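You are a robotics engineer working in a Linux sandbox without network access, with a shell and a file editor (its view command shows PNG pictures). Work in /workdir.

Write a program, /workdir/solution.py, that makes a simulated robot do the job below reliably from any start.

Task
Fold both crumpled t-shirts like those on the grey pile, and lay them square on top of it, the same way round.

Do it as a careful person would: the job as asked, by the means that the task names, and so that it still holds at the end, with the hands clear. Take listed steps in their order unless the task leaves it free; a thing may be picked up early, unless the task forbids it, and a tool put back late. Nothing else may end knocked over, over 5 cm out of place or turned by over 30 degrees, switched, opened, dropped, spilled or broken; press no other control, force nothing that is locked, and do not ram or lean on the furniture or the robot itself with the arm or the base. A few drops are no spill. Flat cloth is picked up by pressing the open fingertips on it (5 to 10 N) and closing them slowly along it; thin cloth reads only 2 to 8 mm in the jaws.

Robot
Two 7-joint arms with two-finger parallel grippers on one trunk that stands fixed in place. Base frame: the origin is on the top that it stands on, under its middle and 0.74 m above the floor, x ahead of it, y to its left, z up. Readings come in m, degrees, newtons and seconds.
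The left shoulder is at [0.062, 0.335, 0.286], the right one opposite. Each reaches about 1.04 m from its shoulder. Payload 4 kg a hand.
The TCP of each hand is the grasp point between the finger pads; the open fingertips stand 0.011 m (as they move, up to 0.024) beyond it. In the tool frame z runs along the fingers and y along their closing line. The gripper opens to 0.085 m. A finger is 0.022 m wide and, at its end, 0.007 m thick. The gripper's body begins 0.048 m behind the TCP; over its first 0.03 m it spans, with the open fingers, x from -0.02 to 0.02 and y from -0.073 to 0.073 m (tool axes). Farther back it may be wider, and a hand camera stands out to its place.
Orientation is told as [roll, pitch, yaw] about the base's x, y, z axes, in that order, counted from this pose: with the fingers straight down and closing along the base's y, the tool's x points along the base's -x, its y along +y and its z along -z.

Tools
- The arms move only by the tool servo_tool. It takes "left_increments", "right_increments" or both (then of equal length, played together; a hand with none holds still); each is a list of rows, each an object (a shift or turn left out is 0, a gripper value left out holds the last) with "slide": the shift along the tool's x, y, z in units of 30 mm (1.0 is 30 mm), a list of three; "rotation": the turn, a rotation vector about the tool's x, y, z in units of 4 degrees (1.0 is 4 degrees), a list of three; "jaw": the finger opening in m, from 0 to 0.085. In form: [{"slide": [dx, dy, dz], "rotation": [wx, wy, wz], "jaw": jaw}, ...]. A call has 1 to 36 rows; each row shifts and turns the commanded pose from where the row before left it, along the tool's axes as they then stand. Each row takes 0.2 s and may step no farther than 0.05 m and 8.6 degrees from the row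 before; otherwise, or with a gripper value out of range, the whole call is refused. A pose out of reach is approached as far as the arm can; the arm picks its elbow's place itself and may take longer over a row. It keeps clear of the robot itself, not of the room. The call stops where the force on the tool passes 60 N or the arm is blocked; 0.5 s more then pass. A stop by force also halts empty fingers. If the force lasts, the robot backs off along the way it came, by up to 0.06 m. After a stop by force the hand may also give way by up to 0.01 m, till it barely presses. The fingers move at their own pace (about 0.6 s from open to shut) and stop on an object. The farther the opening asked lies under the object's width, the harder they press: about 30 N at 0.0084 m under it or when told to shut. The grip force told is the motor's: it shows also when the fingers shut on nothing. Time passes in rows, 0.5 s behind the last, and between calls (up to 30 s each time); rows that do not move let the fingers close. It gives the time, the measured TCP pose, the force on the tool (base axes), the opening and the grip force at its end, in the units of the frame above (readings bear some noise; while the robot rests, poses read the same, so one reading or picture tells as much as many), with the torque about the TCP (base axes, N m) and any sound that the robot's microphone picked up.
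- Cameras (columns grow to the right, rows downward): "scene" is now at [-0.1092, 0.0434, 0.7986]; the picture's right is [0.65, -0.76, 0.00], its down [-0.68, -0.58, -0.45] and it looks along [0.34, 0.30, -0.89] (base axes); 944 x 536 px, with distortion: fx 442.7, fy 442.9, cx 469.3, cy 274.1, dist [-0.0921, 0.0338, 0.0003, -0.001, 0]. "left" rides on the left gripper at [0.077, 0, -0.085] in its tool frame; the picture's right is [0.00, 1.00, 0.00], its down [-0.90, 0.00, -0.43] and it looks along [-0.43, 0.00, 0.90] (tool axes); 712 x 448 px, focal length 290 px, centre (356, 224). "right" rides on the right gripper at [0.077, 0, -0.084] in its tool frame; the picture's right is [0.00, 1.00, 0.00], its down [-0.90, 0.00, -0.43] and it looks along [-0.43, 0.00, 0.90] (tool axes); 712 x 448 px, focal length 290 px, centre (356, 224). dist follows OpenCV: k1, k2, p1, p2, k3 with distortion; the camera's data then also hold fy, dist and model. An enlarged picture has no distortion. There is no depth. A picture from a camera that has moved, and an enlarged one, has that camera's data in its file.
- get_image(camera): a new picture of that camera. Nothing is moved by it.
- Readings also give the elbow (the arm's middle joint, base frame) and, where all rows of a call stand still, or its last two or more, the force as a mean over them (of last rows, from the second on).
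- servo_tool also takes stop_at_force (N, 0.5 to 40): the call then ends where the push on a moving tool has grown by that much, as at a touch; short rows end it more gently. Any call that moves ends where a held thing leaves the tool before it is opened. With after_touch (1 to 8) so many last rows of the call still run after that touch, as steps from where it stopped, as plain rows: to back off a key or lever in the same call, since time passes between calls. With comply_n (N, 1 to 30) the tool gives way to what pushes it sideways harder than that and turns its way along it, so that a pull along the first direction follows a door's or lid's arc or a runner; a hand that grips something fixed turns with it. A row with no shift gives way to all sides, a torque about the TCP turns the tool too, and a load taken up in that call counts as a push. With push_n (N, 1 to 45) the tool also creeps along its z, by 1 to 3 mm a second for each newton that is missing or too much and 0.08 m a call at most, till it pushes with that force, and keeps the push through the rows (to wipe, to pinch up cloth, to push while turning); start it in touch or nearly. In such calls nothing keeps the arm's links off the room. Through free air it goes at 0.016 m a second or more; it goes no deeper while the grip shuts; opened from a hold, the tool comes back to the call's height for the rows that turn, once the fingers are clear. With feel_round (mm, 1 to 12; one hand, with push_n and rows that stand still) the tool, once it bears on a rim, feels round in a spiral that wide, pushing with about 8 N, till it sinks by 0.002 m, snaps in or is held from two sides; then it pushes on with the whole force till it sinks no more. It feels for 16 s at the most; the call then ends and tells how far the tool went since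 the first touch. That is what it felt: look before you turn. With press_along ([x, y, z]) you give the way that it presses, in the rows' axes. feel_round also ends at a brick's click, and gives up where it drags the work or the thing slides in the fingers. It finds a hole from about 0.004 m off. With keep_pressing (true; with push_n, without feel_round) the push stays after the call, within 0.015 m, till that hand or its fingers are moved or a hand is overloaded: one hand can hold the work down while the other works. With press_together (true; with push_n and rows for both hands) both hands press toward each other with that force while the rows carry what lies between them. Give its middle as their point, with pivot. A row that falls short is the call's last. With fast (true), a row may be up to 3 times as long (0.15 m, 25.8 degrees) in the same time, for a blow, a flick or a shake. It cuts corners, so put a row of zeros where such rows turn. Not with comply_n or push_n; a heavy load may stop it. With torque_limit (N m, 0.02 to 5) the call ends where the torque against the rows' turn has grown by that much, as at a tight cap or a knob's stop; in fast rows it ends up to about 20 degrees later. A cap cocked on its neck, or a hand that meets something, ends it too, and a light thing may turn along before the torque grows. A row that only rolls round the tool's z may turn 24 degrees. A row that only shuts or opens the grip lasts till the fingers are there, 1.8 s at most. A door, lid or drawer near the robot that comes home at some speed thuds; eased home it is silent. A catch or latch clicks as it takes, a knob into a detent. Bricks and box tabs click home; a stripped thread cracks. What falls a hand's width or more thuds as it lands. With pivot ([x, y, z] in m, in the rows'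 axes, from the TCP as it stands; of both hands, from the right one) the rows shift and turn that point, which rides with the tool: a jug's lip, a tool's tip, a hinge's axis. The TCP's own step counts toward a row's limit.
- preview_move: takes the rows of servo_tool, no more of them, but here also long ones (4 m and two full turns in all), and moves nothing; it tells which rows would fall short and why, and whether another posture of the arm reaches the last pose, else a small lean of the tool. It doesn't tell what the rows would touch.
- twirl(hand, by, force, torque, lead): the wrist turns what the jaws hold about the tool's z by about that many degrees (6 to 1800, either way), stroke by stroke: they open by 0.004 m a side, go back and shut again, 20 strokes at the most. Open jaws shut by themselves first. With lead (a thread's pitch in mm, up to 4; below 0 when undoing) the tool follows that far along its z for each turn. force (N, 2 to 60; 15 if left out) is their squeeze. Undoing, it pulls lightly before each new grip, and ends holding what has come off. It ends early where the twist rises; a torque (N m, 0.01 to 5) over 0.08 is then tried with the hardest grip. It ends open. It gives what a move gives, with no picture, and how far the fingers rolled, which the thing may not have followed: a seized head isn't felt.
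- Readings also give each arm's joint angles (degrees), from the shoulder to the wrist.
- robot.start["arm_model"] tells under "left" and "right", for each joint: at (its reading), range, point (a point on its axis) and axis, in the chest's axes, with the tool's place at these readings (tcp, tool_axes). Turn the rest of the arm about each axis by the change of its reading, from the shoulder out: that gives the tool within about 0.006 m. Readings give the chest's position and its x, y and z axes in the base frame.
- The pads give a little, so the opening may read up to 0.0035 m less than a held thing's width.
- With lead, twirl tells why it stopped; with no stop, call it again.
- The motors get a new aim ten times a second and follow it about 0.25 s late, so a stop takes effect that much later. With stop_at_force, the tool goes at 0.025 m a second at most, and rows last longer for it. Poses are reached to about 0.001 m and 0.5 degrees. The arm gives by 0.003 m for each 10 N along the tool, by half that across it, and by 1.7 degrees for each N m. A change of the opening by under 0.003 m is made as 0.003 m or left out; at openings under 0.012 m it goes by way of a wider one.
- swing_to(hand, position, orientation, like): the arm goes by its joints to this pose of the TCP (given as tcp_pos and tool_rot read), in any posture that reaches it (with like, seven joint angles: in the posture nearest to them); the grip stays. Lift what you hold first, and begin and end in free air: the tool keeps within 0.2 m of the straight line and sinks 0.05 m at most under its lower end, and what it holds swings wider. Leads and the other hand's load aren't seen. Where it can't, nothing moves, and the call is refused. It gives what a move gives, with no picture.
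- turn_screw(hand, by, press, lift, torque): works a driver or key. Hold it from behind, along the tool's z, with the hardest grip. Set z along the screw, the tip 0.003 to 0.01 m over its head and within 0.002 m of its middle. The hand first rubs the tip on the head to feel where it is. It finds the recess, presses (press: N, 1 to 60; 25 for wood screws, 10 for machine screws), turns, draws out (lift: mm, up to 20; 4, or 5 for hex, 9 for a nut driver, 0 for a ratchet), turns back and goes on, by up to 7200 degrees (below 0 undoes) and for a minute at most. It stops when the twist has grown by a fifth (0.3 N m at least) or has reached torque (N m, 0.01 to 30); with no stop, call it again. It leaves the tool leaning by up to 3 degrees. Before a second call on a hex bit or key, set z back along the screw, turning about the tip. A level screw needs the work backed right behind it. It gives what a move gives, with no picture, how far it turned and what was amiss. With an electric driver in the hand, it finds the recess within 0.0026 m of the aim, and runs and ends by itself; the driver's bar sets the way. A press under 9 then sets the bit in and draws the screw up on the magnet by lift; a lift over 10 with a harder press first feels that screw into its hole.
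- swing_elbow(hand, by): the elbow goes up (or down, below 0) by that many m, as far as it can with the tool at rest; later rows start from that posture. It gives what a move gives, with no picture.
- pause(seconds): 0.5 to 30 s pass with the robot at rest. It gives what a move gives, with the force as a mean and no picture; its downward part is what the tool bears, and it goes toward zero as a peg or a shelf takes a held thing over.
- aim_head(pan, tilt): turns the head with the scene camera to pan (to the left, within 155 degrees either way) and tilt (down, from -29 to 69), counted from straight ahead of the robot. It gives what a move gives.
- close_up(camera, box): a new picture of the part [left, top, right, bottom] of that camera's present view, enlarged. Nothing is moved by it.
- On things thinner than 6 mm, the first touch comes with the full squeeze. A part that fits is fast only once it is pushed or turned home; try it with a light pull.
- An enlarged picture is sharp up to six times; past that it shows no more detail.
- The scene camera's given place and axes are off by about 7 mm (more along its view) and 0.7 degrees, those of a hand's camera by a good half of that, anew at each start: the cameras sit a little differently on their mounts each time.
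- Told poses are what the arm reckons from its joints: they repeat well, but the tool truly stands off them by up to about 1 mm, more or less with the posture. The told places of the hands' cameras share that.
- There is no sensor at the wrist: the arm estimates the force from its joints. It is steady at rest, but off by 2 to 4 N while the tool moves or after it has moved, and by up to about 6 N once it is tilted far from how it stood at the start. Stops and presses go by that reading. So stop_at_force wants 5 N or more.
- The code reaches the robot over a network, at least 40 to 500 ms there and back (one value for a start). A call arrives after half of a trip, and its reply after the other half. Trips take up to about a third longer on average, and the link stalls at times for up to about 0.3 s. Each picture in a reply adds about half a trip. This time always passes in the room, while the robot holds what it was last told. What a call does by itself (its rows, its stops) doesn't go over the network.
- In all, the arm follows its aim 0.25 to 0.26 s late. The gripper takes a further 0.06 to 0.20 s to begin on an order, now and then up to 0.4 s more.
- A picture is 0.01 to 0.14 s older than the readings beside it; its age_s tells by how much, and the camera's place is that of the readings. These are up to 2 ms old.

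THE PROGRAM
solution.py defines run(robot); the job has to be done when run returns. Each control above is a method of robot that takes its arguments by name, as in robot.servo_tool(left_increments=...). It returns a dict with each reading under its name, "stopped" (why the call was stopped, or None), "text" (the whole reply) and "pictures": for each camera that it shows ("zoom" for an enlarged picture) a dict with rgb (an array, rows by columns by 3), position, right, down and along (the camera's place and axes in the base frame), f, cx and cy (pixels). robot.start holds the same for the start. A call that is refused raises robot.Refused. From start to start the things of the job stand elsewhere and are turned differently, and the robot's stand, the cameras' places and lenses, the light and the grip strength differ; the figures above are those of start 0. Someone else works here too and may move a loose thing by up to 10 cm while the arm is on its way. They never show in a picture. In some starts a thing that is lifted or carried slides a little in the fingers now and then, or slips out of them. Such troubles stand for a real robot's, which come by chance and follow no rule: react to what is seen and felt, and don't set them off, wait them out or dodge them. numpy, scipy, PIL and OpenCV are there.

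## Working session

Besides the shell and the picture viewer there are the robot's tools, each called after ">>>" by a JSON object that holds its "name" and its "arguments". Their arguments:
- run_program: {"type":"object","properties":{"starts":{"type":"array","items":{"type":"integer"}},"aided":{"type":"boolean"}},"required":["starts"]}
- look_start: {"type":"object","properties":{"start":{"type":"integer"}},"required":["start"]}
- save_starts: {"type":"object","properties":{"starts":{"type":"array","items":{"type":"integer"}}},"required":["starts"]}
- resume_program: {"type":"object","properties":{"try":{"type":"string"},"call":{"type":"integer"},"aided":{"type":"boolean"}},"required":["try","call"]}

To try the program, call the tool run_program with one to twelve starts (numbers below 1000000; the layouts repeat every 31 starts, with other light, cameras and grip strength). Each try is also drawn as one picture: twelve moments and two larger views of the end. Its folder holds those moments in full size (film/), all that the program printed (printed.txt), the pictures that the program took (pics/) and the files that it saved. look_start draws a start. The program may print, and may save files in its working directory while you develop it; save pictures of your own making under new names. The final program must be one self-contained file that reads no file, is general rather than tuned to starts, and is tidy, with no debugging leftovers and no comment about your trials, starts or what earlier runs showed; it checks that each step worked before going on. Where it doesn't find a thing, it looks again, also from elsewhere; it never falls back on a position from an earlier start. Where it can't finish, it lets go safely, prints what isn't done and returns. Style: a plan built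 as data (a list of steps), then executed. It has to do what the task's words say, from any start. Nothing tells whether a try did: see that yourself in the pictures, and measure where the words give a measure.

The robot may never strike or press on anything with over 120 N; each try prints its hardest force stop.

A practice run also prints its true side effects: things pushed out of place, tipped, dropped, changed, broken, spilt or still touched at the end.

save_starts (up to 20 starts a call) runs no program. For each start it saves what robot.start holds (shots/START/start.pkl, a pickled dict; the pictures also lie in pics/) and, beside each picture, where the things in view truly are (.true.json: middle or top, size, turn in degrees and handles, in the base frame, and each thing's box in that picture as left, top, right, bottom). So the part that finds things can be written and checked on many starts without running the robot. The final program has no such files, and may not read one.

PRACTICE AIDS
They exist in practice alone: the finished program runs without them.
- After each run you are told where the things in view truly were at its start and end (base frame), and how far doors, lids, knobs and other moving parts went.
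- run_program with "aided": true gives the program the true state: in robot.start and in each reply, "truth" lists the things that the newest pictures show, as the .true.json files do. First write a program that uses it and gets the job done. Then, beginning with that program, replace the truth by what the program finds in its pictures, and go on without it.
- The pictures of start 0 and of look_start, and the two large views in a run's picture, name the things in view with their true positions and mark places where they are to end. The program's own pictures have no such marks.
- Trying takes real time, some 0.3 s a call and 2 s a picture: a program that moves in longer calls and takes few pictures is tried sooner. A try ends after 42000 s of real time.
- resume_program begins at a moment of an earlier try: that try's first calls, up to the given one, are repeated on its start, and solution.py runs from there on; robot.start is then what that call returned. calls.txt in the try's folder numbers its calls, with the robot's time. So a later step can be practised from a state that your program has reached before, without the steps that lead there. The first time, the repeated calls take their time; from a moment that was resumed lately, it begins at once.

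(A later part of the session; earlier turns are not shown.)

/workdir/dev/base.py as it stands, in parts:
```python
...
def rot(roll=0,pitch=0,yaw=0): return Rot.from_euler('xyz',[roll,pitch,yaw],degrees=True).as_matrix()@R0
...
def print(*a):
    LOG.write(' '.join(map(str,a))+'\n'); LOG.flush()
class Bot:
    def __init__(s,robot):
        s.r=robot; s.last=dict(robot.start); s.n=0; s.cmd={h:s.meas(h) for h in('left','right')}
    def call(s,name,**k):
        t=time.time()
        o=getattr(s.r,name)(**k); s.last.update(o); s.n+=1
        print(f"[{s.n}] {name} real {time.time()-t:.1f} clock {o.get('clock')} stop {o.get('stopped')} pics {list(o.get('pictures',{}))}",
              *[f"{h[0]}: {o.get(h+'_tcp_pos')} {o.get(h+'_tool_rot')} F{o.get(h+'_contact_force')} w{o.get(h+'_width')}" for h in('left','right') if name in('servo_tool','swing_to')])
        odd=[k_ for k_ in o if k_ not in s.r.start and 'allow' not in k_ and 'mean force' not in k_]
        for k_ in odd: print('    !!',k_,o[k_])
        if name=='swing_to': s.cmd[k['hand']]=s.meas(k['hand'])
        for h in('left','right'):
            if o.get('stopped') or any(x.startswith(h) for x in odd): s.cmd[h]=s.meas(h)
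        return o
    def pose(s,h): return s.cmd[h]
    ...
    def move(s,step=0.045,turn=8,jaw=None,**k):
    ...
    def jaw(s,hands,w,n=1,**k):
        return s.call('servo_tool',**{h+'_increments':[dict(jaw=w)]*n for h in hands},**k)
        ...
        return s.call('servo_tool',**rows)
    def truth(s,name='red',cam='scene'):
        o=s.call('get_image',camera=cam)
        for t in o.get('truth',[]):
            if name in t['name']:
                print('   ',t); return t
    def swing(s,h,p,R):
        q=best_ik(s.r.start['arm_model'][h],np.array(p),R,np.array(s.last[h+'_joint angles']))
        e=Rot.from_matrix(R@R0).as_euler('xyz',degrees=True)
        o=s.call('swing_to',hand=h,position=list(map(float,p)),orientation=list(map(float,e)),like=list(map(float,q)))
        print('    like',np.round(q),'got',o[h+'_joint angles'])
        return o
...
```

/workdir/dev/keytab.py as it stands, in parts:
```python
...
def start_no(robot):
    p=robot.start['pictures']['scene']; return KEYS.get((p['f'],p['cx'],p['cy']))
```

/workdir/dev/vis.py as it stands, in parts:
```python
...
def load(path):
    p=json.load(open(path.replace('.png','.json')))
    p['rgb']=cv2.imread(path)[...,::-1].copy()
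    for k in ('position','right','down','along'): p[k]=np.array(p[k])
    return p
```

>>> {"name": "run_program", "arguments": {"starts": [23,54,85,116], "aided": true}}

```text
start 23: the program ran to its end; ended at 47 s after 25 calls; force stops 0; side effects: none; picture: runs/007_start23/film.png
truly, at the start (base frame, m): red t-shirt middle [0.291, -0.217, 0.026], its own corners (two of the hem, then the upper outer ends) [[0.273, -0.212, 0.001], [0.313, -0.265, 0.001], [0.34, -0.299, 0.005], [0.216, -0.152, 0.001]], the middle of its top edge [0.305, -0.331, 0.001], 24% lying open; teal t-shirt middle [0.348, 0.378, 0.026], its own corners (two of the hem, then the upper outer ends) [[0.366, 0.37, 0.001], [0.335, 0.429, 0.001], [0.315, 0.467, 0.005], [0.411, 0.301, 0.001]], the middle of its top edge [0.354, 0.493, 0.001], 24% lying open
truly, at the end (base frame, m): red t-shirt middle [0.295, -0.045, 0.014], its own corners (two of the hem, then the upper outer ends) [[0.478, -0.005, 0.004], [0.311, -0.227, 0.002], [0.267, -0.229, 0.004], [0.256, 0.168, 0.002]], the middle of its top edge [0.236, -0.063, 0.02], 47% lying open; teal t-shirt middle [0.348, 0.378, 0.026], its own corners (two of the hem, then the upper outer ends) [[0.366, 0.37, 0.001], [0.335, 0.429, 0.001], [0.315, 0.467, 0.005], [0.411, 0.301, 0.001]], the middle of its top edge [0.354, 0.493, 0.001], 24% lying open; folded grey t-shirt middle [0.329, 0.675, 0.031], turned 91.0 degrees; folded grey t-shirt middle [0.329, 0.684, 0.01], turned 89.0 degrees

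start 54: the program ran to its end; ended at 58 s after 25 calls; force stops 0; side effects: none; picture: runs/007_start54/film.png
truly, at the start (base frame, m): red t-shirt middle [0.291, -0.217, 0.026], its own corners (two of the hem, then the upper outer ends) [[0.273, -0.212, 0.001], [0.313, -0.265, 0.001], [0.34, -0.299, 0.005], [0.216, -0.152, 0.001]], the middle of its top edge [0.305, -0.331, 0.001], 24% lying open; teal t-shirt middle [0.348, 0.378, 0.026], its own corners (two of the hem, then the upper outer ends) [[0.366, 0.37, 0.001], [0.335, 0.429, 0.001], [0.315, 0.467, 0.005], [0.411, 0.301, 0.001]], the middle of its top edge [0.354, 0.493, 0.001], 24% lying open
truly, at the end (base frame, m): red t-shirt middle [0.331, -0.038, 0.008], its own corners (two of the hem, then the upper outer ends) [[0.523, 0.132, 0.003], [0.524, -0.178, 0.013], [0.258, -0.229, 0.016], [0.252, 0.159, 0.001]], the middle of its top edge [0.237, -0.077, 0.008], 67% lying open; teal t-shirt middle [0.348, 0.378, 0.026], its own corners (two of the hem, then the upper outer ends) [[0.366, 0.37, 0.001], [0.335, 0.429, 0.001], [0.315, 0.467, 0.005], [0.411, 0.301, 0.001]], the middle of its top edge [0.354, 0.493, 0.001], 24% lying open; folded grey t-shirt middle [0.329, 0.675, 0.031], turned 91.0 degrees; folded grey t-shirt middle [0.329, 0.684, 0.01], turned 89.0 degrees

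start 85: the program ran to its end; ended at 53 s after 25 calls; force stops 0; side effects: none; picture: runs/007_start85/film.png
truly, at the start (base frame, m): red t-shirt middle [0.291, -0.217, 0.026], its own corners (two of the hem, then the upper outer ends) [[0.273, -0.212, 0.001], [0.313, -0.265, 0.001], [0.34, -0.299, 0.005], [0.216, -0.152, 0.001]], the middle of its top edge [0.305, -0.331, 0.001], 24% lying open; teal t-shirt middle [0.348, 0.378, 0.026], its own corners (two of the hem, then the upper outer ends) [[0.366, 0.37, 0.001], [0.335, 0.429, 0.001], [0.315, 0.467, 0.005], [0.411, 0.301, 0.001]], the middle of its top edge [0.354, 0.493, 0.001], 24% lying open
truly, at the end (base frame, m): red t-shirt middle [0.293, -0.051, 0.015], its own corners (two of the hem, then the upper outer ends) [[0.474, -0.012, 0.006], [0.293, -0.231, 0.002], [0.267, -0.24, 0.011], [0.257, 0.166, 0.003]], the middle of its top edge [0.242, -0.066, 0.023], 45% lying open; teal t-shirt middle [0.348, 0.378, 0.026], its own corners (two of the hem, then the upper outer ends) [[0.366, 0.37, 0.001], [0.335, 0.429, 0.001], [0.315, 0.467, 0.005], [0.411, 0.301, 0.001]], the middle of its top edge [0.354, 0.493, 0.001], 24% lying open; folded grey t-shirt middle [0.329, 0.675, 0.031], turned 91.0 degrees; folded grey t-shirt middle [0.329, 0.684, 0.01], turned 89.0 degrees

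start 116: the program ran to its end; ended at 59 s after 25 calls; force stops 0; side effects: none; picture: runs/007_start116/film.png
truly, at the start (base frame, m): red t-shirt middle [0.291, -0.217, 0.026], its own corners (two of the hem, then the upper outer ends) [[0.273, -0.212, 0.001], [0.313, -0.265, 0.001], [0.34, -0.299, 0.005], [0.216, -0.152, 0.001]], the middle of its top edge [0.305, -0.331, 0.001], 24% lying open; teal t-shirt middle [0.348, 0.378, 0.026], its own corners (two of the hem, then the upper outer ends) [[0.366, 0.37, 0.001], [0.335, 0.429, 0.001], [0.315, 0.467, 0.005], [0.411, 0.301, 0.001]], the middle of its top edge [0.354, 0.493, 0.001], 24% lying open
truly, at the end (base frame, m): red t-shirt middle [0.329, -0.044, 0.009], its own corners (two of the hem, then the upper outer ends) [[0.516, 0.13, 0.003], [0.526, -0.182, 0.013], [0.273, -0.241, 0.016], [0.248, 0.152, 0.001]], the middle of its top edge [0.239, -0.084, 0.008], 67% lying open; teal t-shirt middle [0.348, 0.378, 0.026], its own corners (two of the hem, then the upper outer ends) [[0.366, 0.37, 0.001], [0.335, 0.429, 0.001], [0.315, 0.467, 0.005], [0.411, 0.301, 0.001]], the middle of its top edge [0.354, 0.493, 0.001], 24% lying open; folded grey t-shirt middle [0.329, 0.675, 0.031], turned 91.0 degrees; folded grey t-shirt middle [0.329, 0.684, 0.01], turned 89.0 degrees
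```

```bash
cd /workdir; ls runs/007_start23 runs/007_start23/pics| tr '\n' ' '; for s in 23 54 85 116; do echo; grep -E '^\[(3|4|12|13|15|17|18|19)\]|!!' runs/007_start$s/log.txt | sed -E 's/stop None pics \[\]//; s/servo_tool//' | cut -c1-190; done; python3 -c "
import cv2,numpy as np,glob
rows=[]
for s in [23,54]:
    f=sorted(glob.glob(f'runs/007_start{s}/pics/*.png'))[3:]
    ims=[cv2.resize(cv2.imread(x),(640,380)) for x in f]
    rows.append(np.hstack([ims[0],ims[2],ims[3]]))
rows.append(np.hstack([ims[1],ims[4],ims[5]]))
cv2.imwrite('dev/a.png',np.clip(np.vstack(rows)*1.3,0,255).astype(np.uint8))
"
```

```text
runs/007_start23: calls.txt film film.png log.txt pics printed.txt solution.py  runs/007_start23/pics: 000_left.json 000_left.png 000_right.json 000_right.png 000_scene.json 000_scene.png 012_scene.json 012_scene.png 014_right.json 014_right.png 020_scene.json 020_scene.png 028_right.json 028_right.png 029_scene.json 029_scene.png 031_right.json 031_right.png 
[3]  real 4.0 clock 9.8  l: [0.2054, -0.1558, 0.0402] [-5.2, 8.8, 59.6] F[1.5, 1.1, -0.7] w0.0409 r: [0.4502, -0.4002, 0.2] [0.0, -0.2, -59.9] F[-0.3, 0.6, 0.6] w0.0851
[4]  real 47.4 clock 13.4  l: [0.2057, -0.1559, 0.0289] [-5.2, 8.5, 59.5] F[-0.5, 0.7, 2.2] w0.0059 r: [0.4501, -0.4002, 0.2] [-0.1, -0.1, -59.9] F[-0.3, 0.5, 0.5] w0.0851
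    !! taken 
    !! taken 
[12]  real 22.0 clock 26.1  l: [0.3521, 0.1492, 0.1009] [-5.2, 8.5, 59.5] F[0.3, -0.5, -1.8] w0.0059 r: [0.3615, -0.1658, 0.0409] [0.1, 0.2, -89.9] F[-0.5, 1.1, 1.8] w0.0403
[13]  real 56.4 clock 29.5  l: [0.3521, 0.1492, 0.1009] [-5.2, 8.5, 59.5] F[0.0, -0.8, -1.9] w0.0059 r: [0.3627, -0.1647, 0.0306] [-0.2, 0.4, -90.4] F[-0.7, -0.4, 6.4] w0.0076
[15]  real 20.4 clock 34.0  l: [0.5607, 0.1502, 0.399] [-5.1, 8.6, 59.5] F[-0.5, -0.5, 0.1] w0.0059 r: [0.5607, -0.2101, 0.4005] [-0.1, 0.4, -90.3] F[-0.9, 1.2, 0.7] w0.0072
    !! taken 
[17]  real 32.9 clock 36.0  l: [0.5613, 0.1494, 0.1002] [-5.2, 8.6, 59.5] F[1.1, -1.1, -1.7] w0.0059 r: [0.5599, -0.2187, 0.0995] [-0.1, 0.3, -90.2] F[-1.2, 2.8, 0.7] w0.0072
[18]  real 38.9 clock 38.4  l: [0.2525, 0.1492, 0.0514] [-5.1, 8.7, 59.6] F[2.4, -0.3, -1.3] w0.0059 r: [0.2616, -0.2182, 0.0534] [-0.1, 0.3, -90.2] F[-0.4, 2.9, 0.5] w0.0072
    !! left hand out of reach, approached as far as the arm can row 8 (row 8: joint 4 at its end (1 is at the shoulder); short by 0.029 m and 0.0 degrees)
    !! right hand out of reach, approached as far as the arm can row 8 (row 8: joint 4 at its end (1 is at the shoulder); short by 0.04 m and 0.0 degrees)
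[19]  real 12.7 clock 39.5  l: [0.2524, 0.1495, 0.0511] [-5.1, 8.7, 59.6] F[1.8, 0.3, -1.0] w0.0301 r: [0.2617, -0.2182, 0.0534] [-0.1, 0.3, -90.2] F[-0.6, 1.9, 0.8] w0.0304
    !! taken 
    !! taken 
    !! taken 

[3]  real 8.3 clock 11.6  l: [0.205, -0.1552, 0.0408] [-5.1, 8.8, 59.7] F[-0.4, -1.0, 0.8] w0.0395 r: [0.4501, -0.4001, 0.1997] [-0.1, 0.0, -60.0] F[-0.4, 1.9, -0.3] w0.0853
[4]  real 118.5 clock 18.9  l: [0.2057, -0.1557, 0.0291] [-5.4, 8.9, 59.6] F[0.1, -1.4, 2.3] w0.0053 r: [0.4501, -0.4001, 0.1997] [-0.1, 0.0, -60.0] F[-0.2, 1.7, -0.2] w0.0853
    !! taken 
    !! taken 
[12]  real 24.6 clock 31.9  l: [0.3496, 0.1497, 0.1001] [-5.1, 8.5, 59.6] F[0.7, 0.6, -1.3] w0.0053 r: [0.3667, -0.1632, 0.0405] [0.2, -0.2, -89.7] F[0.1, 0.1, 0.6] w0.04
[13]  real 133.2 clock 38.6  l: [0.3495, 0.1497, 0.1001] [-5.1, 8.5, 59.6] F[0.7, 0.6, -1.4] w0.0053 r: [0.368, -0.1628, 0.0295] [0.2, 0.0, -89.7] F[1.1, 1.9, 4.7] w0.0065
[15]  real 33.7 clock 43.1  l: [0.5585, 0.1505, 0.4015] [-5.2, 8.5, 59.6] F[0.8, -1.2, -1.1] w0.0053 r: [0.5596, -0.2091, 0.4002] [0.0, -0.1, -89.7] F[0.2, 2.0, 0.0] w0.006
    !! taken 
[17]  real 47.2 clock 46.1  l: [0.5598, 0.1491, 0.1007] [-5.2, 8.6, 59.6] F[-0.1, -2.3, -1.6] w0.0053 r: [0.5607, -0.2193, 0.1003] [0.0, 0.0, -89.8] F[0.8, 2.8, -1.7] w0.006
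[18]  real 51.8 clock 49.0  l: [0.2519, 0.1492, 0.0519] [-5.2, 8.6, 59.6] F[0.5, -3.1, -0.5] w0.0053 r: [0.2629, -0.2201, 0.0528] [0.0, 0.0, -89.8] F[1.0, 2.1, -0.8] w0.006
    !! left hand out of reach, approached as far as the arm can row 8 (row 8: joint 4 at its end (1 is at the shoulder); short by 0.031 m and 0.0 degrees)
    !! right hand out of reach, approached as far as the arm can row 8 (row 8: joint 4 at its end (1 is at the shoulder); short by 0.04 m and 0.0 degrees)
[19]  real 12.8 clock 50.0  l: [0.2518, 0.1493, 0.0518] [-5.1, 8.6, 59.6] F[0.9, -1.0, -0.5] w0.0305 r: [0.2628, -0.2202, 0.0527] [-0.1, -0.1, -89.8] F[0.9, 1.0, -0.8] w0.03
    !! taken 
    !! taken 
    !! taken 

[3]  real 4.2 clock 10.8  l: [0.2048, -0.1552, 0.0398] [-5.1, 8.8, 59.5] F[0.4, 1.1, 1.1] w0.04 r: [0.4505, -0.4001, 0.1998] [-0.2, 0.2, -59.9] F[0.1, 1.0, -1.2] w0.0851
[4]  real 26.0 clock 12.8  l: [0.2054, -0.1563, 0.0283] [-5.3, 8.8, 59.5] F[1.9, -1.2, 4.9] w0.0052 r: [0.4504, -0.4001, 0.1998] [-0.2, 0.3, -59.9] F[0.1, 0.9, -1.1] w0.0851
    !! taken 
    !! taken 
[12]  real 22.1 clock 26.0  l: [0.3488, 0.1502, 0.1001] [-5.2, 8.8, 59.6] F[1.0, -1.0, 1.8] w0.0052 r: [0.3637, -0.1724, 0.0388] [0.4, -0.2, -90.0] F[-0.2, 0.6, -0.3] w0.0403
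[13]  real 107.8 clock 32.5  l: [0.3488, 0.1501, 0.1002] [-5.2, 8.8, 59.6] F[1.0, -1.3, 2.2] w0.0052 r: [0.365, -0.1714, 0.0282] [0.4, 0.0, -90.2] F[0.5, 0.7, 6.9] w0.0059
[15]  real 35.6 clock 37.1  l: [0.5594, 0.1511, 0.401] [-5.2, 8.8, 59.5] F[-0.6, -2.0, 0.2] w0.0052 r: [0.5583, -0.2095, 0.4004] [0.3, -0.1, -90.1] F[-1.7, 1.3, -0.7] w0.0043
    !! taken 
[17]  real 40.0 clock 39.7  l: [0.5584, 0.1503, 0.1004] [-5.2, 8.8, 59.5] F[0.1, -0.6, 0.5] w0.0052 r: [0.5599, -0.2201, 0.0992] [0.2, -0.1, -90.1] F[-1.1, 1.5, -1.4] w0.0043
[18]  real 60.6 clock 43.1  l: [0.2523, 0.1495, 0.0518] [-5.2, 8.8, 59.6] F[2.2, -1.6, 0.1] w0.0052 r: [0.2637, -0.2198, 0.0517] [0.3, -0.1, -90.1] F[0.0, 1.5, -0.6] w0.0043
    !! left hand out of reach, approached as far as the arm can row 8 (row 8: joint 4 at its end (1 is at the shoulder); short by 0.031 m and 0.0 degrees)
    !! right hand out of reach, approached as far as the arm can row 8 (row 8: joint 4 at its end (1 is at the shoulder); short by 0.042 m and 0.0 degrees)
[19]  real 17.0 clock 44.5  l: [0.252, 0.1497, 0.0516] [-4.9, 8.6, 59.6] F[0.6, -2.0, 0.9] w0.0301 r: [0.2638, -0.2198, 0.0517] [0.3, -0.1, -90.1] F[-0.2, 1.1, -0.6] w0.0304
    !! taken 
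    !! taken 
    !! taken 

[3]  real 4.1 clock 11.3  l: [0.2053, -0.1562, 0.0401] [-5.3, 8.6, 59.7] F[-0.4, -0.3, -0.1] w0.0397 r: [0.4498, -0.4, 0.2001] [0.2, 0.1, -59.8] F[0.8, 0.8, 0.3] w0.0851
[4]  real 96.8 clock 18.2  l: [0.2051, -0.1556, 0.056] [-5.2, 8.7, 59.6] F[-0.5, -0.1, 0.2] w0.0064 r: [0.4498, -0.4, 0.2] [0.2, 0.1, -59.8] F[0.7, 0.7, 0.4] w0.0851
    !! taken 
    !! taken 
[12]  real 19.4 clock 31.6  l: [0.3491, 0.1501, 0.0987] [-5.2, 8.6, 59.6] F[0.0, -0.7, 0.1] w0.0064 r: [0.3619, -0.1651, 0.0392] [-0.2, -0.2, -90.0] F[-1.6, 1.7, 0.2] w0.0376
[13]  real 105.1 clock 38.4  l: [0.3491, 0.1501, 0.0987] [-5.2, 8.6, 59.6] F[-0.1, -0.7, 0.1] w0.0064 r: [0.362, -0.1642, 0.0555] [0.0, -0.3, -90.1] F[-1.2, 0.8, 0.6] w0.0064
[15]  real 27.4 clock 43.0  l: [0.56, 0.1534, 0.3989] [-5.2, 8.7, 59.6] F[-0.8, -2.2, -0.7] w0.0064 r: [0.5596, -0.2091, 0.4001] [-0.1, -0.2, -90.0] F[-1.6, 1.6, 0.2] w0.0064
    !! taken 
[17]  real 31.5 clock 45.4  l: [0.5585, 0.1512, 0.0985] [-5.2, 8.8, 59.5] F[-1.6, -3.1, 0.5] w0.0064 r: [0.5592, -0.2195, 0.1001] [-0.1, -0.2, -90.1] F[-0.5, 2.8, 0.4] w0.0064
[18]  real 43.5 clock 48.4  l: [0.2526, 0.1494, 0.0504] [-5.2, 8.7, 59.6] F[-0.3, -1.1, 0.0] w0.0064 r: [0.2618, -0.2192, 0.0531] [-0.1, -0.3, -90.1] F[1.5, 1.6, -2.2] w0.0064
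    !! left hand out of reach, approached as far as the arm can row 8 (row 8: joint 4 at its end (1 is at the shoulder); short by 0.031 m and 0.0 degrees)
    !! right hand out of reach, approached as far as the arm can row 8 (row 8: joint 4 at its end (1 is at the shoulder); short by 0.04 m and 0.0 degrees)
[19]  real 20.0 clock 50.5  l: [0.2532, 0.1497, 0.0491] [-4.9, 8.6, 59.6] F[-0.8, -0.4, -0.1] w0.0304 r: [0.2627, -0.2194, 0.0522] [-0.1, -0.3, -90.1] F[-0.3, 0.7, -0.1] w0.0304
    !! taken 
    !! taken 
    !! taken 
```

View /workdir/dev/a.png

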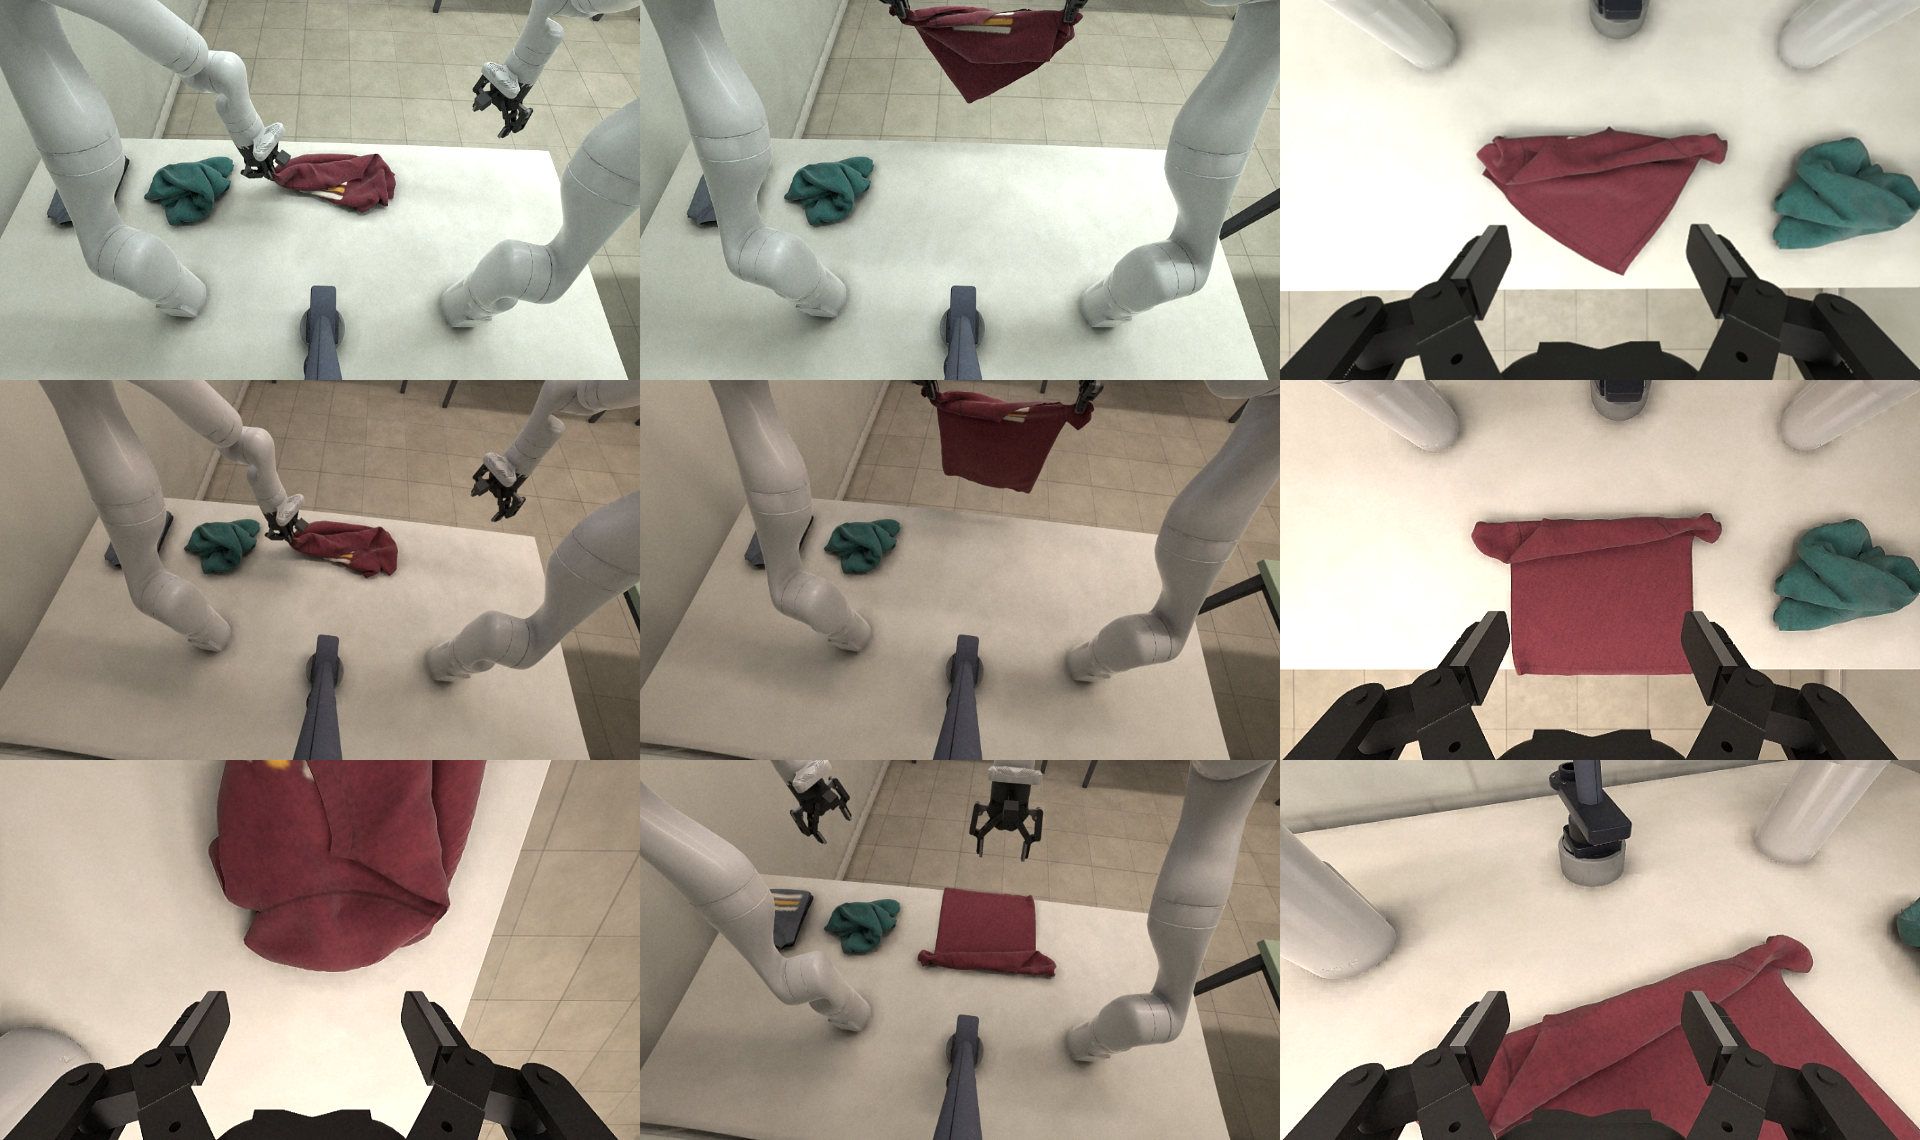

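```bash
cd /workdir; python3 - <<'E'
s=open('dev/base.py').read()
s=s.replace("and 'mean force' not in k_]","and 'mean force' not in k_ and k_!='taken' and not isinstance(o[k_],(list,float,dict))]")
s=s.replace("    def truth(","""    def path(s,P,step=0.045,turn=8,**k):
        '''P: hand -> list of (tip, R, jaw[, rows])'''
        rows={h:[] for h in P}
        for i in range(len(next(iter(P.values())))):
            n=1; D={}
            for h in P:
                p,R=s.pose(h); t=p+TIP*R[:,2]; w=P[h][i]
                q=t if w[0] is None else np.array(w[0],float); Q=R if w[1] is None else w[1]
                v=Rot.from_matrix(R.T@Q).as_rotvec(); D[h]=(t,R,q-t,v,w[2])
                n=max(n,int(np.ceil((np.linalg.norm(q-t)+TIP*np.linalg.norm(v))/step)),int(np.ceil(np.degrees(np.linalg.norm(v))/turn)),w[3] if len(w)>3 else 1)
            for h,(t,R,d,v,j) in D.items():
                for a in range(1,n+1):
                    Q=R@Rot.from_rotvec(v*a/n).as_matrix()
                    rows[h]+=s.rows(h,[(t+d*a/n-TIP*Q[:,2],Q)],j)
        for a in range(0,len(rows[h]),36):
            o=s.call('servo_tool',**{h+'_increments':r[a:a+36] for h,r in rows.items()},**k)
        return o
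    def tip(s,h):
        p,R=s.pose(h); return p+TIP*R[:,2]
    def low(s,h,w):
        R=s.pose(h)[1]; return 0.011*abs(R[2,0])+(w/2)*abs(R[2,1])*.5
    def grab(s,P,w=0.035,z=0.002,end=0.0):
        s.path({h:[([*P[h],z+s.low(h,w)+dz],None,j) for dz,j in[(.02,w),(.008,w),(0,w),(.0002,w),(.0004,w*.7),(.0006,w*.4),(.0008,end),(.001,end)]] for h in P})
    def drop(s,H,w=0.03,up=0.07,away=(0,0)):
        s.path({h:[(s.tip(h)+[away[0]*a,away[1]*a,dz],None,w) for dz,a in((.0003,0),(.0006,0),(.001,0.5),(.02,1),(up,1))] for h in H})
    def truth(""")
s=s.replace("class Bot:","""TIP=0.0235
def tool(psi,lean=(0,0)):
    '''closing line at azimuth psi; wrist leans toward lean (deg vector)'''
    return Rot.from_rotvec([-lean[1],lean[0],0],degrees=True).as_matrix()@rot(0,0,psi-90)
class Bot:""")
s=s.replace("s.r=robot; s.last=dict(robot.start);","s.r=robot; s.last=dict(robot.start)\n        if 'left_tcp_pos' not in s.last: s.last.update(robot.pause(seconds=0.5))\n       ")
s=s.replace("s.r.start['arm_model'][h]","MODEL[h]")
s=s.replace("""f"{h[0]}: {o.get(h+'_tcp_pos')} {o.get(h+'_tool_rot')} F""","""f"{h[0]}: {np.round(o.get(h+'_tcp_pos'),3)} F""").replace(""" stop {o.get('stopped')} pics {list(o.get('pictures',{}))}""",""" {o.get('stopped') or ''}""")
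import pickle
s+="MODEL="+repr(pickle.load(open('shots/23/start.pkl','rb'))['arm_model'])+"\n"
open('dev/base.py','w').write(s)
E
cat > dev/e4.py <<'E'
def run(robot):
    print(robot.start.keys())
    b=Bot(robot)
    b.swing('right',[0.49,-0.16,0.12],tool(180))
    b.swing('left',[0.49,0.11,0.12],tool(180))
    b.grab(dict(left=(0.497,0.112),right=(0.497,-0.163)))
    b.path(dict(left=[([0.42,0.135,0.25],None,None),([0.4,0.11,0.45],None,None)],right=[([0.42,-0.14,0.25],None,None),([0.4,-0.165,0.45],None,None)]))
    b.truth()
    P=dict(left=[],right=[])
    for a in (0.25,0.5,0.75,1):
        c=np.array([0.4,-0.03])*(1-a)+a*np.array([0.30,-0.25]); an=np.radians(90-90*a); u=0.1375*np.array([np.cos(an),np.sin(an)])
        P['left'].append(([*(c+u),0.43],tool(180-90*a,(-15*a,35*a)),None)); P['right'].append(([*(c-u),0.43],tool(180-90*a,(0,0)),None))
    b.path(P)
    b.truth()
    b.path(dict(left=[([0.4375,0.05,0.12],tool(90,(0,20)),None),([0.4375,0.17,0.03],tool(90,(0,20)),None),([0.4375,0.2,0.008],None,None,2)],
               right=[([0.1625,0.05,0.12],tool(90,(0,20)),None),([0.1625,0.17,0.03],tool(90,(0,20)),None),([0.1625,0.2,0.008],None,None,2)]))
    b.drop(['left','right'],away=(0,0.015))
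    b.move(left=([0.45,0.4,0.3],rot(0,0,0)),right=([0.34,-0.0,0.3],rot(0,25,0)),jaw=0.085)
    b.truth(cam='right')
    b.call('close_up',camera='right',box=[118,50,594,398])
    b.truth()
E
cat dev/base.py dev/keytab.py dev/e4.py > solution.py
cat > dev/show.py <<'E'
import sys,glob,cv2,numpy as np
# usage: show.py cols width glob...
cols,W=int(sys.argv[1]),int(sys.argv[2]); H=int(W*0.6)
fs=[f for g in sys.argv[3:] for f in sorted(glob.glob(g)) if '/000_' not in f]
ims=[]
for f in fs:
    im=cv2.imread(f); s=min(W/im.shape[1],H/im.shape[0]); im=cv2.resize(im,None,fx=s,fy=s,interpolation=cv2.INTER_AREA)[:H,:W]
    im=np.clip(im*min(2,215/np.percentile(im,90)),0,255).astype(np.uint8)
    o=np.zeros((H,W,3),np.uint8); o[:im.shape[0],:im.shape[1]]=im
    cv2.putText(o,f.split('/')[1].split('start')[-1]+' '+f.split('/')[-1][:-4],(3,14),0,0.45,(255,0,0),1); ims.append(o)
while len(ims)%cols: ims.append(ims[0]*0)
cv2.imwrite('dev/a.png',np.vstack([np.hstack(ims[i:i+cols]) for i in range(0,len(ims),cols)]))
E
```

```text
(no output)
```

>>> {"name": "resume_program", "arguments": {"try": "runs/007_start54", "call": 22, "aided": true}}

```text
start 54: the program ran to its end; ended at 102 s after 13 calls; force stops 0; side effects: none; picture: runs/008_start54/film.png
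truly, at the start (base frame, m): red t-shirt middle [0.291, -0.217, 0.026], its own corners (two of the hem, then the upper outer ends) [[0.273, -0.212, 0.001], [0.313, -0.265, 0.001], [0.34, -0.299, 0.005], [0.216, -0.152, 0.001]], the middle of its top edge [0.305, -0.331, 0.001], 24% lying open; teal t-shirt middle [0.348, 0.378, 0.026], its own corners (two of the hem, then the upper outer ends) [[0.366, 0.37, 0.001], [0.335, 0.429, 0.001], [0.315, 0.467, 0.005], [0.411, 0.301, 0.001]], the middle of its top edge [0.354, 0.493, 0.001], 24% lying open
truly, at the end (base frame, m): red t-shirt middle [0.298, -0.152, 0.017], its own corners (two of the hem, then the upper outer ends) [[0.473, -0.185, 0.002], [0.165, -0.198, 0.013], [0.095, -0.164, 0.007], [0.502, -0.13, 0.001]], the middle of its top edge [0.283, -0.233, 0.002], 33% lying open; teal t-shirt middle [0.348, 0.378, 0.026], its own corners (two of the hem, then the upper outer ends) [[0.366, 0.37, 0.001], [0.335, 0.429, 0.001], [0.315, 0.467, 0.005], [0.411, 0.301, 0.001]], the middle of its top edge [0.354, 0.493, 0.001], 24% lying open
```

```bash
cd /workdir; grep -v "{'name" runs/008_start54/log.txt | cut -c1-330; python3 dev/show.py 2 600 'runs/008_start54/pics/*scene.png' 'runs/008_start54/pics/*right.png'
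```

```text
dict_keys(['stopped', 'text', 'clock', 'left_tcp_pos', 'left_tool_rot', 'left_contact_force', 'left_moment', 'left_width', 'left_grasp_force', 'left_joint angles', 'left_elbow', 'right_tcp_pos', 'right_tool_rot', 'right_contact_force', 'right_moment', 'right_width', 'right_grasp_force', 'right_joint angles', 'right_elbow', 'ches
[1] swing_to real 11.1 clock 68.8  l: [0.451 0.399 0.3  ] F[-1.5, -0.9, 0.2] w0.0848 r: [ 0.49 -0.16  0.12] F[1.0, 1.8, -0.4] w0.0853
    like [  21.   33.    0.   99.    0.   48. -111.] got [20.9, 32.9, -0.5, 98.8, 0.1, 48.4, -111.2]
[2] swing_to real 4.9 clock 74.3  l: [0.49 0.11 0.12] F[0.8, -1.1, 0.4] w0.0848 r: [ 0.49 -0.16  0.12] F[1.1, 1.8, -0.5] w0.0853
    like [27. 35. -0. 95.  0. 50. 63.] got [25.6, 35.2, -2.1, 94.5, 1.7, 50.5, 61.7]
[3] servo_tool real 158.4 clock 86.8  l: [0.497 0.111 0.027] F[-0.5, -0.9, 1.6] w0.0045 r: [ 0.497 -0.163  0.027] F[-0.7, 1.8, 2.2] w0.0045
[4] servo_tool real 36.3 clock 90.4  l: [0.4   0.111 0.473] F[0.7, -1.1, -2.3] w0.0045 r: [ 0.4   -0.163  0.472] F[-0.1, 0.3, 0.1] w0.004
[5] get_image real 3.0 clock None 
[6] servo_tool real 47.3 clock 95.3  l: [ 0.432 -0.236  0.448] F[1.3, -0.1, -0.8] w0.004 r: [ 0.161 -0.248  0.453] F[1.4, 1.1, 0.1] w0.004
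[7] get_image real 3.0 clock None 
[8] servo_tool real 20.9 clock 97.8  l: [ 0.433 -0.119  0.326] F[-0.7, 0.4, -2.3] w0.004 r: [ 0.161 -0.137  0.34 ] F[0.7, 1.9, 0.2] w0.004
    !! right hand out of reach, approached as far as the arm can row 4 (row 4: the arm would meet the robot's body; short by 0.016 m and 1.0 degrees)
[9] servo_tool real 12.8 clock 99.6  l: [ 0.433 -0.111  0.326] F[0.5, -1.9, -1.0] w0.03 r: [ 0.161 -0.137  0.341] F[0.8, 1.7, 0.1] w0.03
    !! right hand out of reach, approached as far as the arm can row 3 (row 3: the arm would meet the robot's body; short by 0.008 m and 0.0 degrees)
[10] servo_tool real 1.0 clock 100.9  l: [ 0.43  -0.077  0.354] F[-0.5, -1.2, 0.6] w0.0853 r: [ 0.161 -0.137  0.341] F[0.9, 1.9, 0.0] w0.0853
    !! right hand out of reach, approached as far as the arm can row 1 (row 1: the arm would meet the robot's body; short by 0.038 m and 4.0 degrees)
[11] get_image real 1.3 clock None 
[12] close_up real 1.0 clock None 
    !! 1.29 times; it has an f, cx and cy of its own 
[13] get_image real 1.7 clock None 
```

View /workdir/dev/a.png

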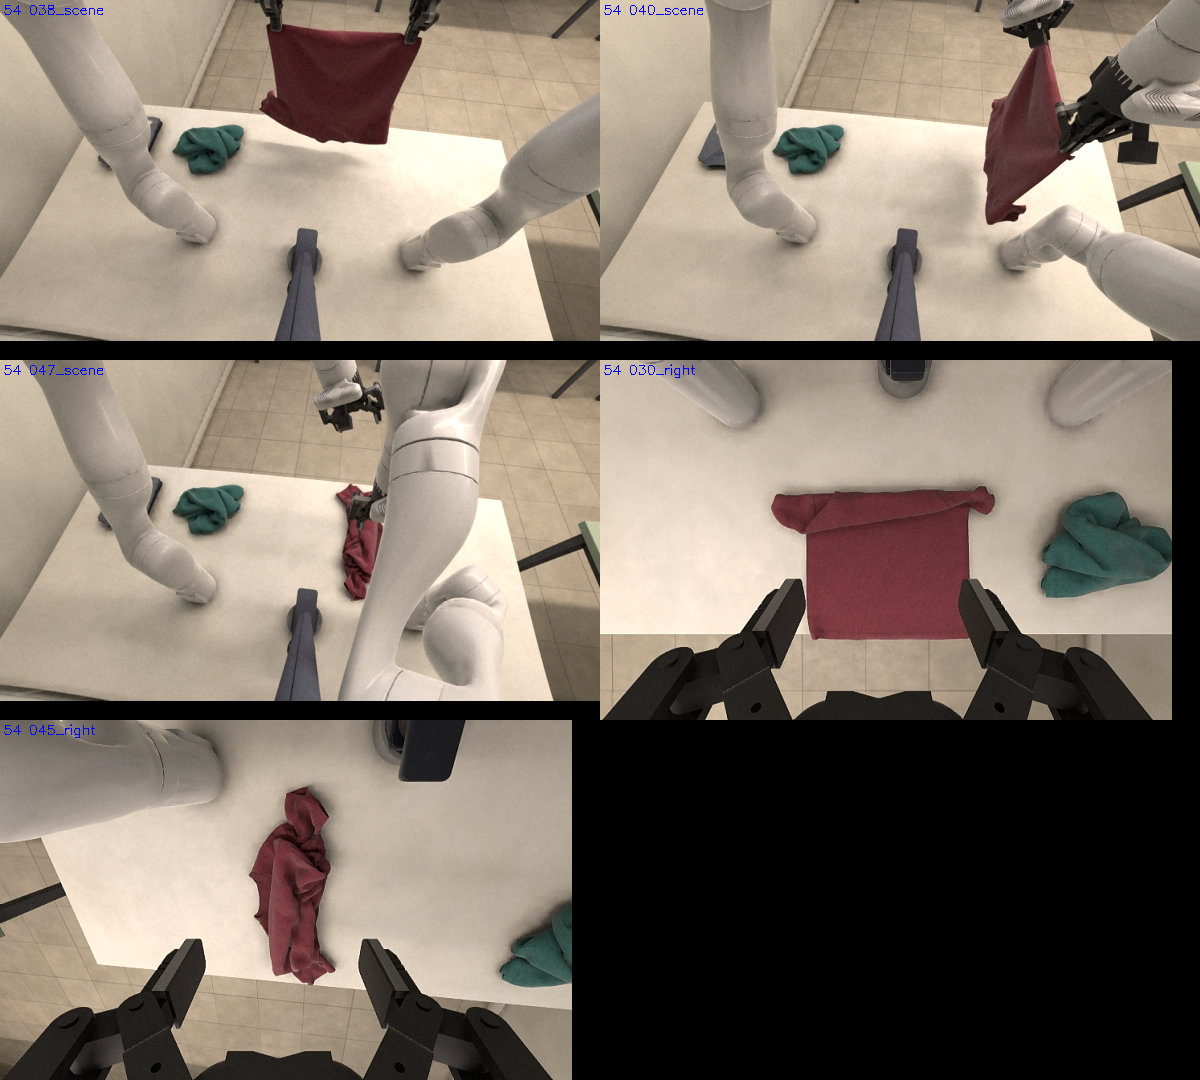

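```bash
cd /workdir; cat > dev/e5.py <<'E'
def run(robot):
    b=Bot(robot); k=[23,54,85].index(start_no(robot)); rng=np.random.default_rng(k); data=[]
    def rec(tag):
        data.append((tag,{a:v for a,v in b.o.items() if a not in('pictures','truth')}))
    oc=b.call
    def call(n,**kw):
        b.o=oc(n,**kw); rec((n,kw)); return b.o
    b.call=call
    b.call('aim_head',pan=0,tilt=60)
    if k==0:
        b.swing('right',[0.45,-0.5,0.3],rot())
        def look(p,t):
            z=np.array(t,float)-p; z/=np.linalg.norm(z); y=np.cross(z,[0,0,1]); y/=np.linalg.norm(y); R=np.c_[np.cross(y,z),y,z]@Rot.from_euler('y',25.5,degrees=True).as_matrix()
            b.swing('left',p,R); b.call('get_image',camera='left')
        for p,t in(([0.15,0.45,0.55],[-0.1,0,0.45]),([0.4,0.2,0.5],[-0.1,0,0.45]),([0.2,0.3,0.75],[-0.1,0,0.75]),([0.25,0.15,0.15],[0,0,0.15])):
            try: look(np.array(p),t)
            except robot.Refused as e: print('refused',e)
    t0=time.time()
    while time.time()-t0<420:
        try:
            for h,sg in(('left',1),('right',-1)):
                if np.linalg.norm(b.pose(h)[0]-[0.45,sg*.35,0.3])>.01: b.swing(h,[0.45,sg*.35,0.3],rot())
        except robot.Refused as e: print('refused',e)
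        H=['left','right'] if k==2 else [['left','right'][rng.integers(2)]]
        for seg in range(3):
            c=np.array([rng.uniform(0.2,0.5),rng.uniform(-.2,.2),rng.uniform(.14,.4)])
            T={}
            for h in H:
                sg=1 if h=='left' else -1
                p=np.array([rng.uniform(0.0,0.3),sg*rng.uniform(-.3,.3),rng.choice([0.14,0.14,rng.uniform(.14,.5)])]) if k<2 else c+np.r_[rng.uniform(-.15,.15,2),0]
                T[h]=(p,tool(90+rng.uniform(-90,90),rng.uniform(-25,25,2)))
            S={h:b.pose(h) for h in H}
            pv=robot.preview_move(**{h+'_increments':b.rows(h,[T[h]]) for h in H}); data.append((('preview',T),dict(pv))); b.cmd.update(S)
            bad=False
            for a in(.25,.5,.75,1):
                o=b.move(**{h:(S[h][0]+(T[h][0]-S[h][0])*a,S[h][1]@Rot.from_rotvec(a*Rot.from_matrix(S[h][1].T@T[h][1]).as_rotvec()).as_matrix()) for h in H})
                if o['stopped'] or 'out of reach' in o['text']: bad=True;break
            if bad:
                b.move(**S); break
    pickle.dump(data,open('kin.pkl','wb'))
E
cat dev/base.py dev/keytab.py dev/e5.py > solution.py
```

```text
(no output)
```

>>> {"name": "run_program", "arguments": {"starts": [23,54,85]}}

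```text
start 23: the program ran to its end; ended at 522 s after 356 calls; force stops 0; side effects: none; picture: runs/009_start23/film.png
truly, at the start (base frame, m): red t-shirt middle [0.291, -0.217, 0.026], its own corners (two of the hem, then the upper outer ends) [[0.273, -0.212, 0.001], [0.313, -0.265, 0.001], [0.34, -0.299, 0.005], [0.216, -0.152, 0.001]], the middle of its top edge [0.305, -0.331, 0.001], 24% lying open; teal t-shirt middle [0.348, 0.378, 0.026], its own corners (two of the hem, then the upper outer ends) [[0.366, 0.37, 0.001], [0.335, 0.429, 0.001], [0.315, 0.467, 0.005], [0.411, 0.301, 0.001]], the middle of its top edge [0.354, 0.493, 0.001], 24% lying open
truly, at the end (base frame, m): red t-shirt middle [0.291, -0.217, 0.026], its own corners (two of the hem, then the upper outer ends) [[0.273, -0.212, 0.001], [0.313, -0.265, 0.001], [0.34, -0.299, 0.005], [0.216, -0.152, 0.001]], the middle of its top edge [0.305, -0.331, 0.001], 24% lying open; teal t-shirt middle [0.348, 0.378, 0.026], its own corners (two of the hem, then the upper outer ends) [[0.366, 0.37, 0.001], [0.335, 0.429, 0.001], [0.315, 0.467, 0.005], [0.411, 0.301, 0.001]], the middle of its top edge [0.354, 0.493, 0.001], 24% lying open; folded grey t-shirt middle [0.329, 0.675, 0.031], turned 91.0 degrees

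start 54: the program ran to its end; ended at 537 s after 310 calls; force stops 0; side effects: none; picture: runs/009_start54/film.png
truly, at the start (base frame, m): red t-shirt middle [0.291, -0.217, 0.026], its own corners (two of the hem, then the upper outer ends) [[0.273, -0.212, 0.001], [0.313, -0.265, 0.001], [0.34, -0.299, 0.005], [0.216, -0.152, 0.001]], the middle of its top edge [0.305, -0.331, 0.001], 24% lying open; teal t-shirt middle [0.348, 0.378, 0.026], its own corners (two of the hem, then the upper outer ends) [[0.366, 0.37, 0.001], [0.335, 0.429, 0.001], [0.315, 0.467, 0.005], [0.411, 0.301, 0.001]], the middle of its top edge [0.354, 0.493, 0.001], 24% lying open
truly, at the end (base frame, m): red t-shirt middle [0.291, -0.217, 0.026], its own corners (two of the hem, then the upper outer ends) [[0.273, -0.212, 0.001], [0.313, -0.265, 0.001], [0.34, -0.299, 0.005], [0.216, -0.152, 0.001]], the middle of its top edge [0.305, -0.331, 0.001], 24% lying open; teal t-shirt middle [0.348, 0.378, 0.026], its own corners (two of the hem, then the upper outer ends) [[0.366, 0.37, 0.001], [0.335, 0.429, 0.001], [0.315, 0.467, 0.005], [0.411, 0.301, 0.001]], the middle of its top edge [0.354, 0.493, 0.001], 24% lying open

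start 85: the program ran to its end; ended at 476 s after 263 calls; force stops 0; side effects: none; picture: runs/009_start85/film.png
truly, at the start (base frame, m): red t-shirt middle [0.291, -0.217, 0.026], its own corners (two of the hem, then the upper outer ends) [[0.273, -0.212, 0.001], [0.313, -0.265, 0.001], [0.34, -0.299, 0.005], [0.216, -0.152, 0.001]], the middle of its top edge [0.305, -0.331, 0.001], 24% lying open; teal t-shirt middle [0.348, 0.378, 0.026], its own corners (two of the hem, then the upper outer ends) [[0.366, 0.37, 0.001], [0.335, 0.429, 0.001], [0.315, 0.467, 0.005], [0.411, 0.301, 0.001]], the middle of its top edge [0.354, 0.493, 0.001], 24% lying open
truly, at the end (base frame, m): red t-shirt middle [0.291, -0.217, 0.026], its own corners (two of the hem, then the upper outer ends) [[0.273, -0.212, 0.001], [0.313, -0.265, 0.001], [0.34, -0.299, 0.005], [0.216, -0.152, 0.001]], the middle of its top edge [0.305, -0.331, 0.001], 24% lying open; teal t-shirt middle [0.348, 0.378, 0.026], its own corners (two of the hem, then the upper outer ends) [[0.366, 0.37, 0.001], [0.335, 0.429, 0.001], [0.315, 0.467, 0.005], [0.411, 0.301, 0.001]], the middle of its top edge [0.354, 0.493, 0.001], 24% lying open; folded grey t-shirt middle [0.329, 0.675, 0.031], turned 91.0 degrees
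```

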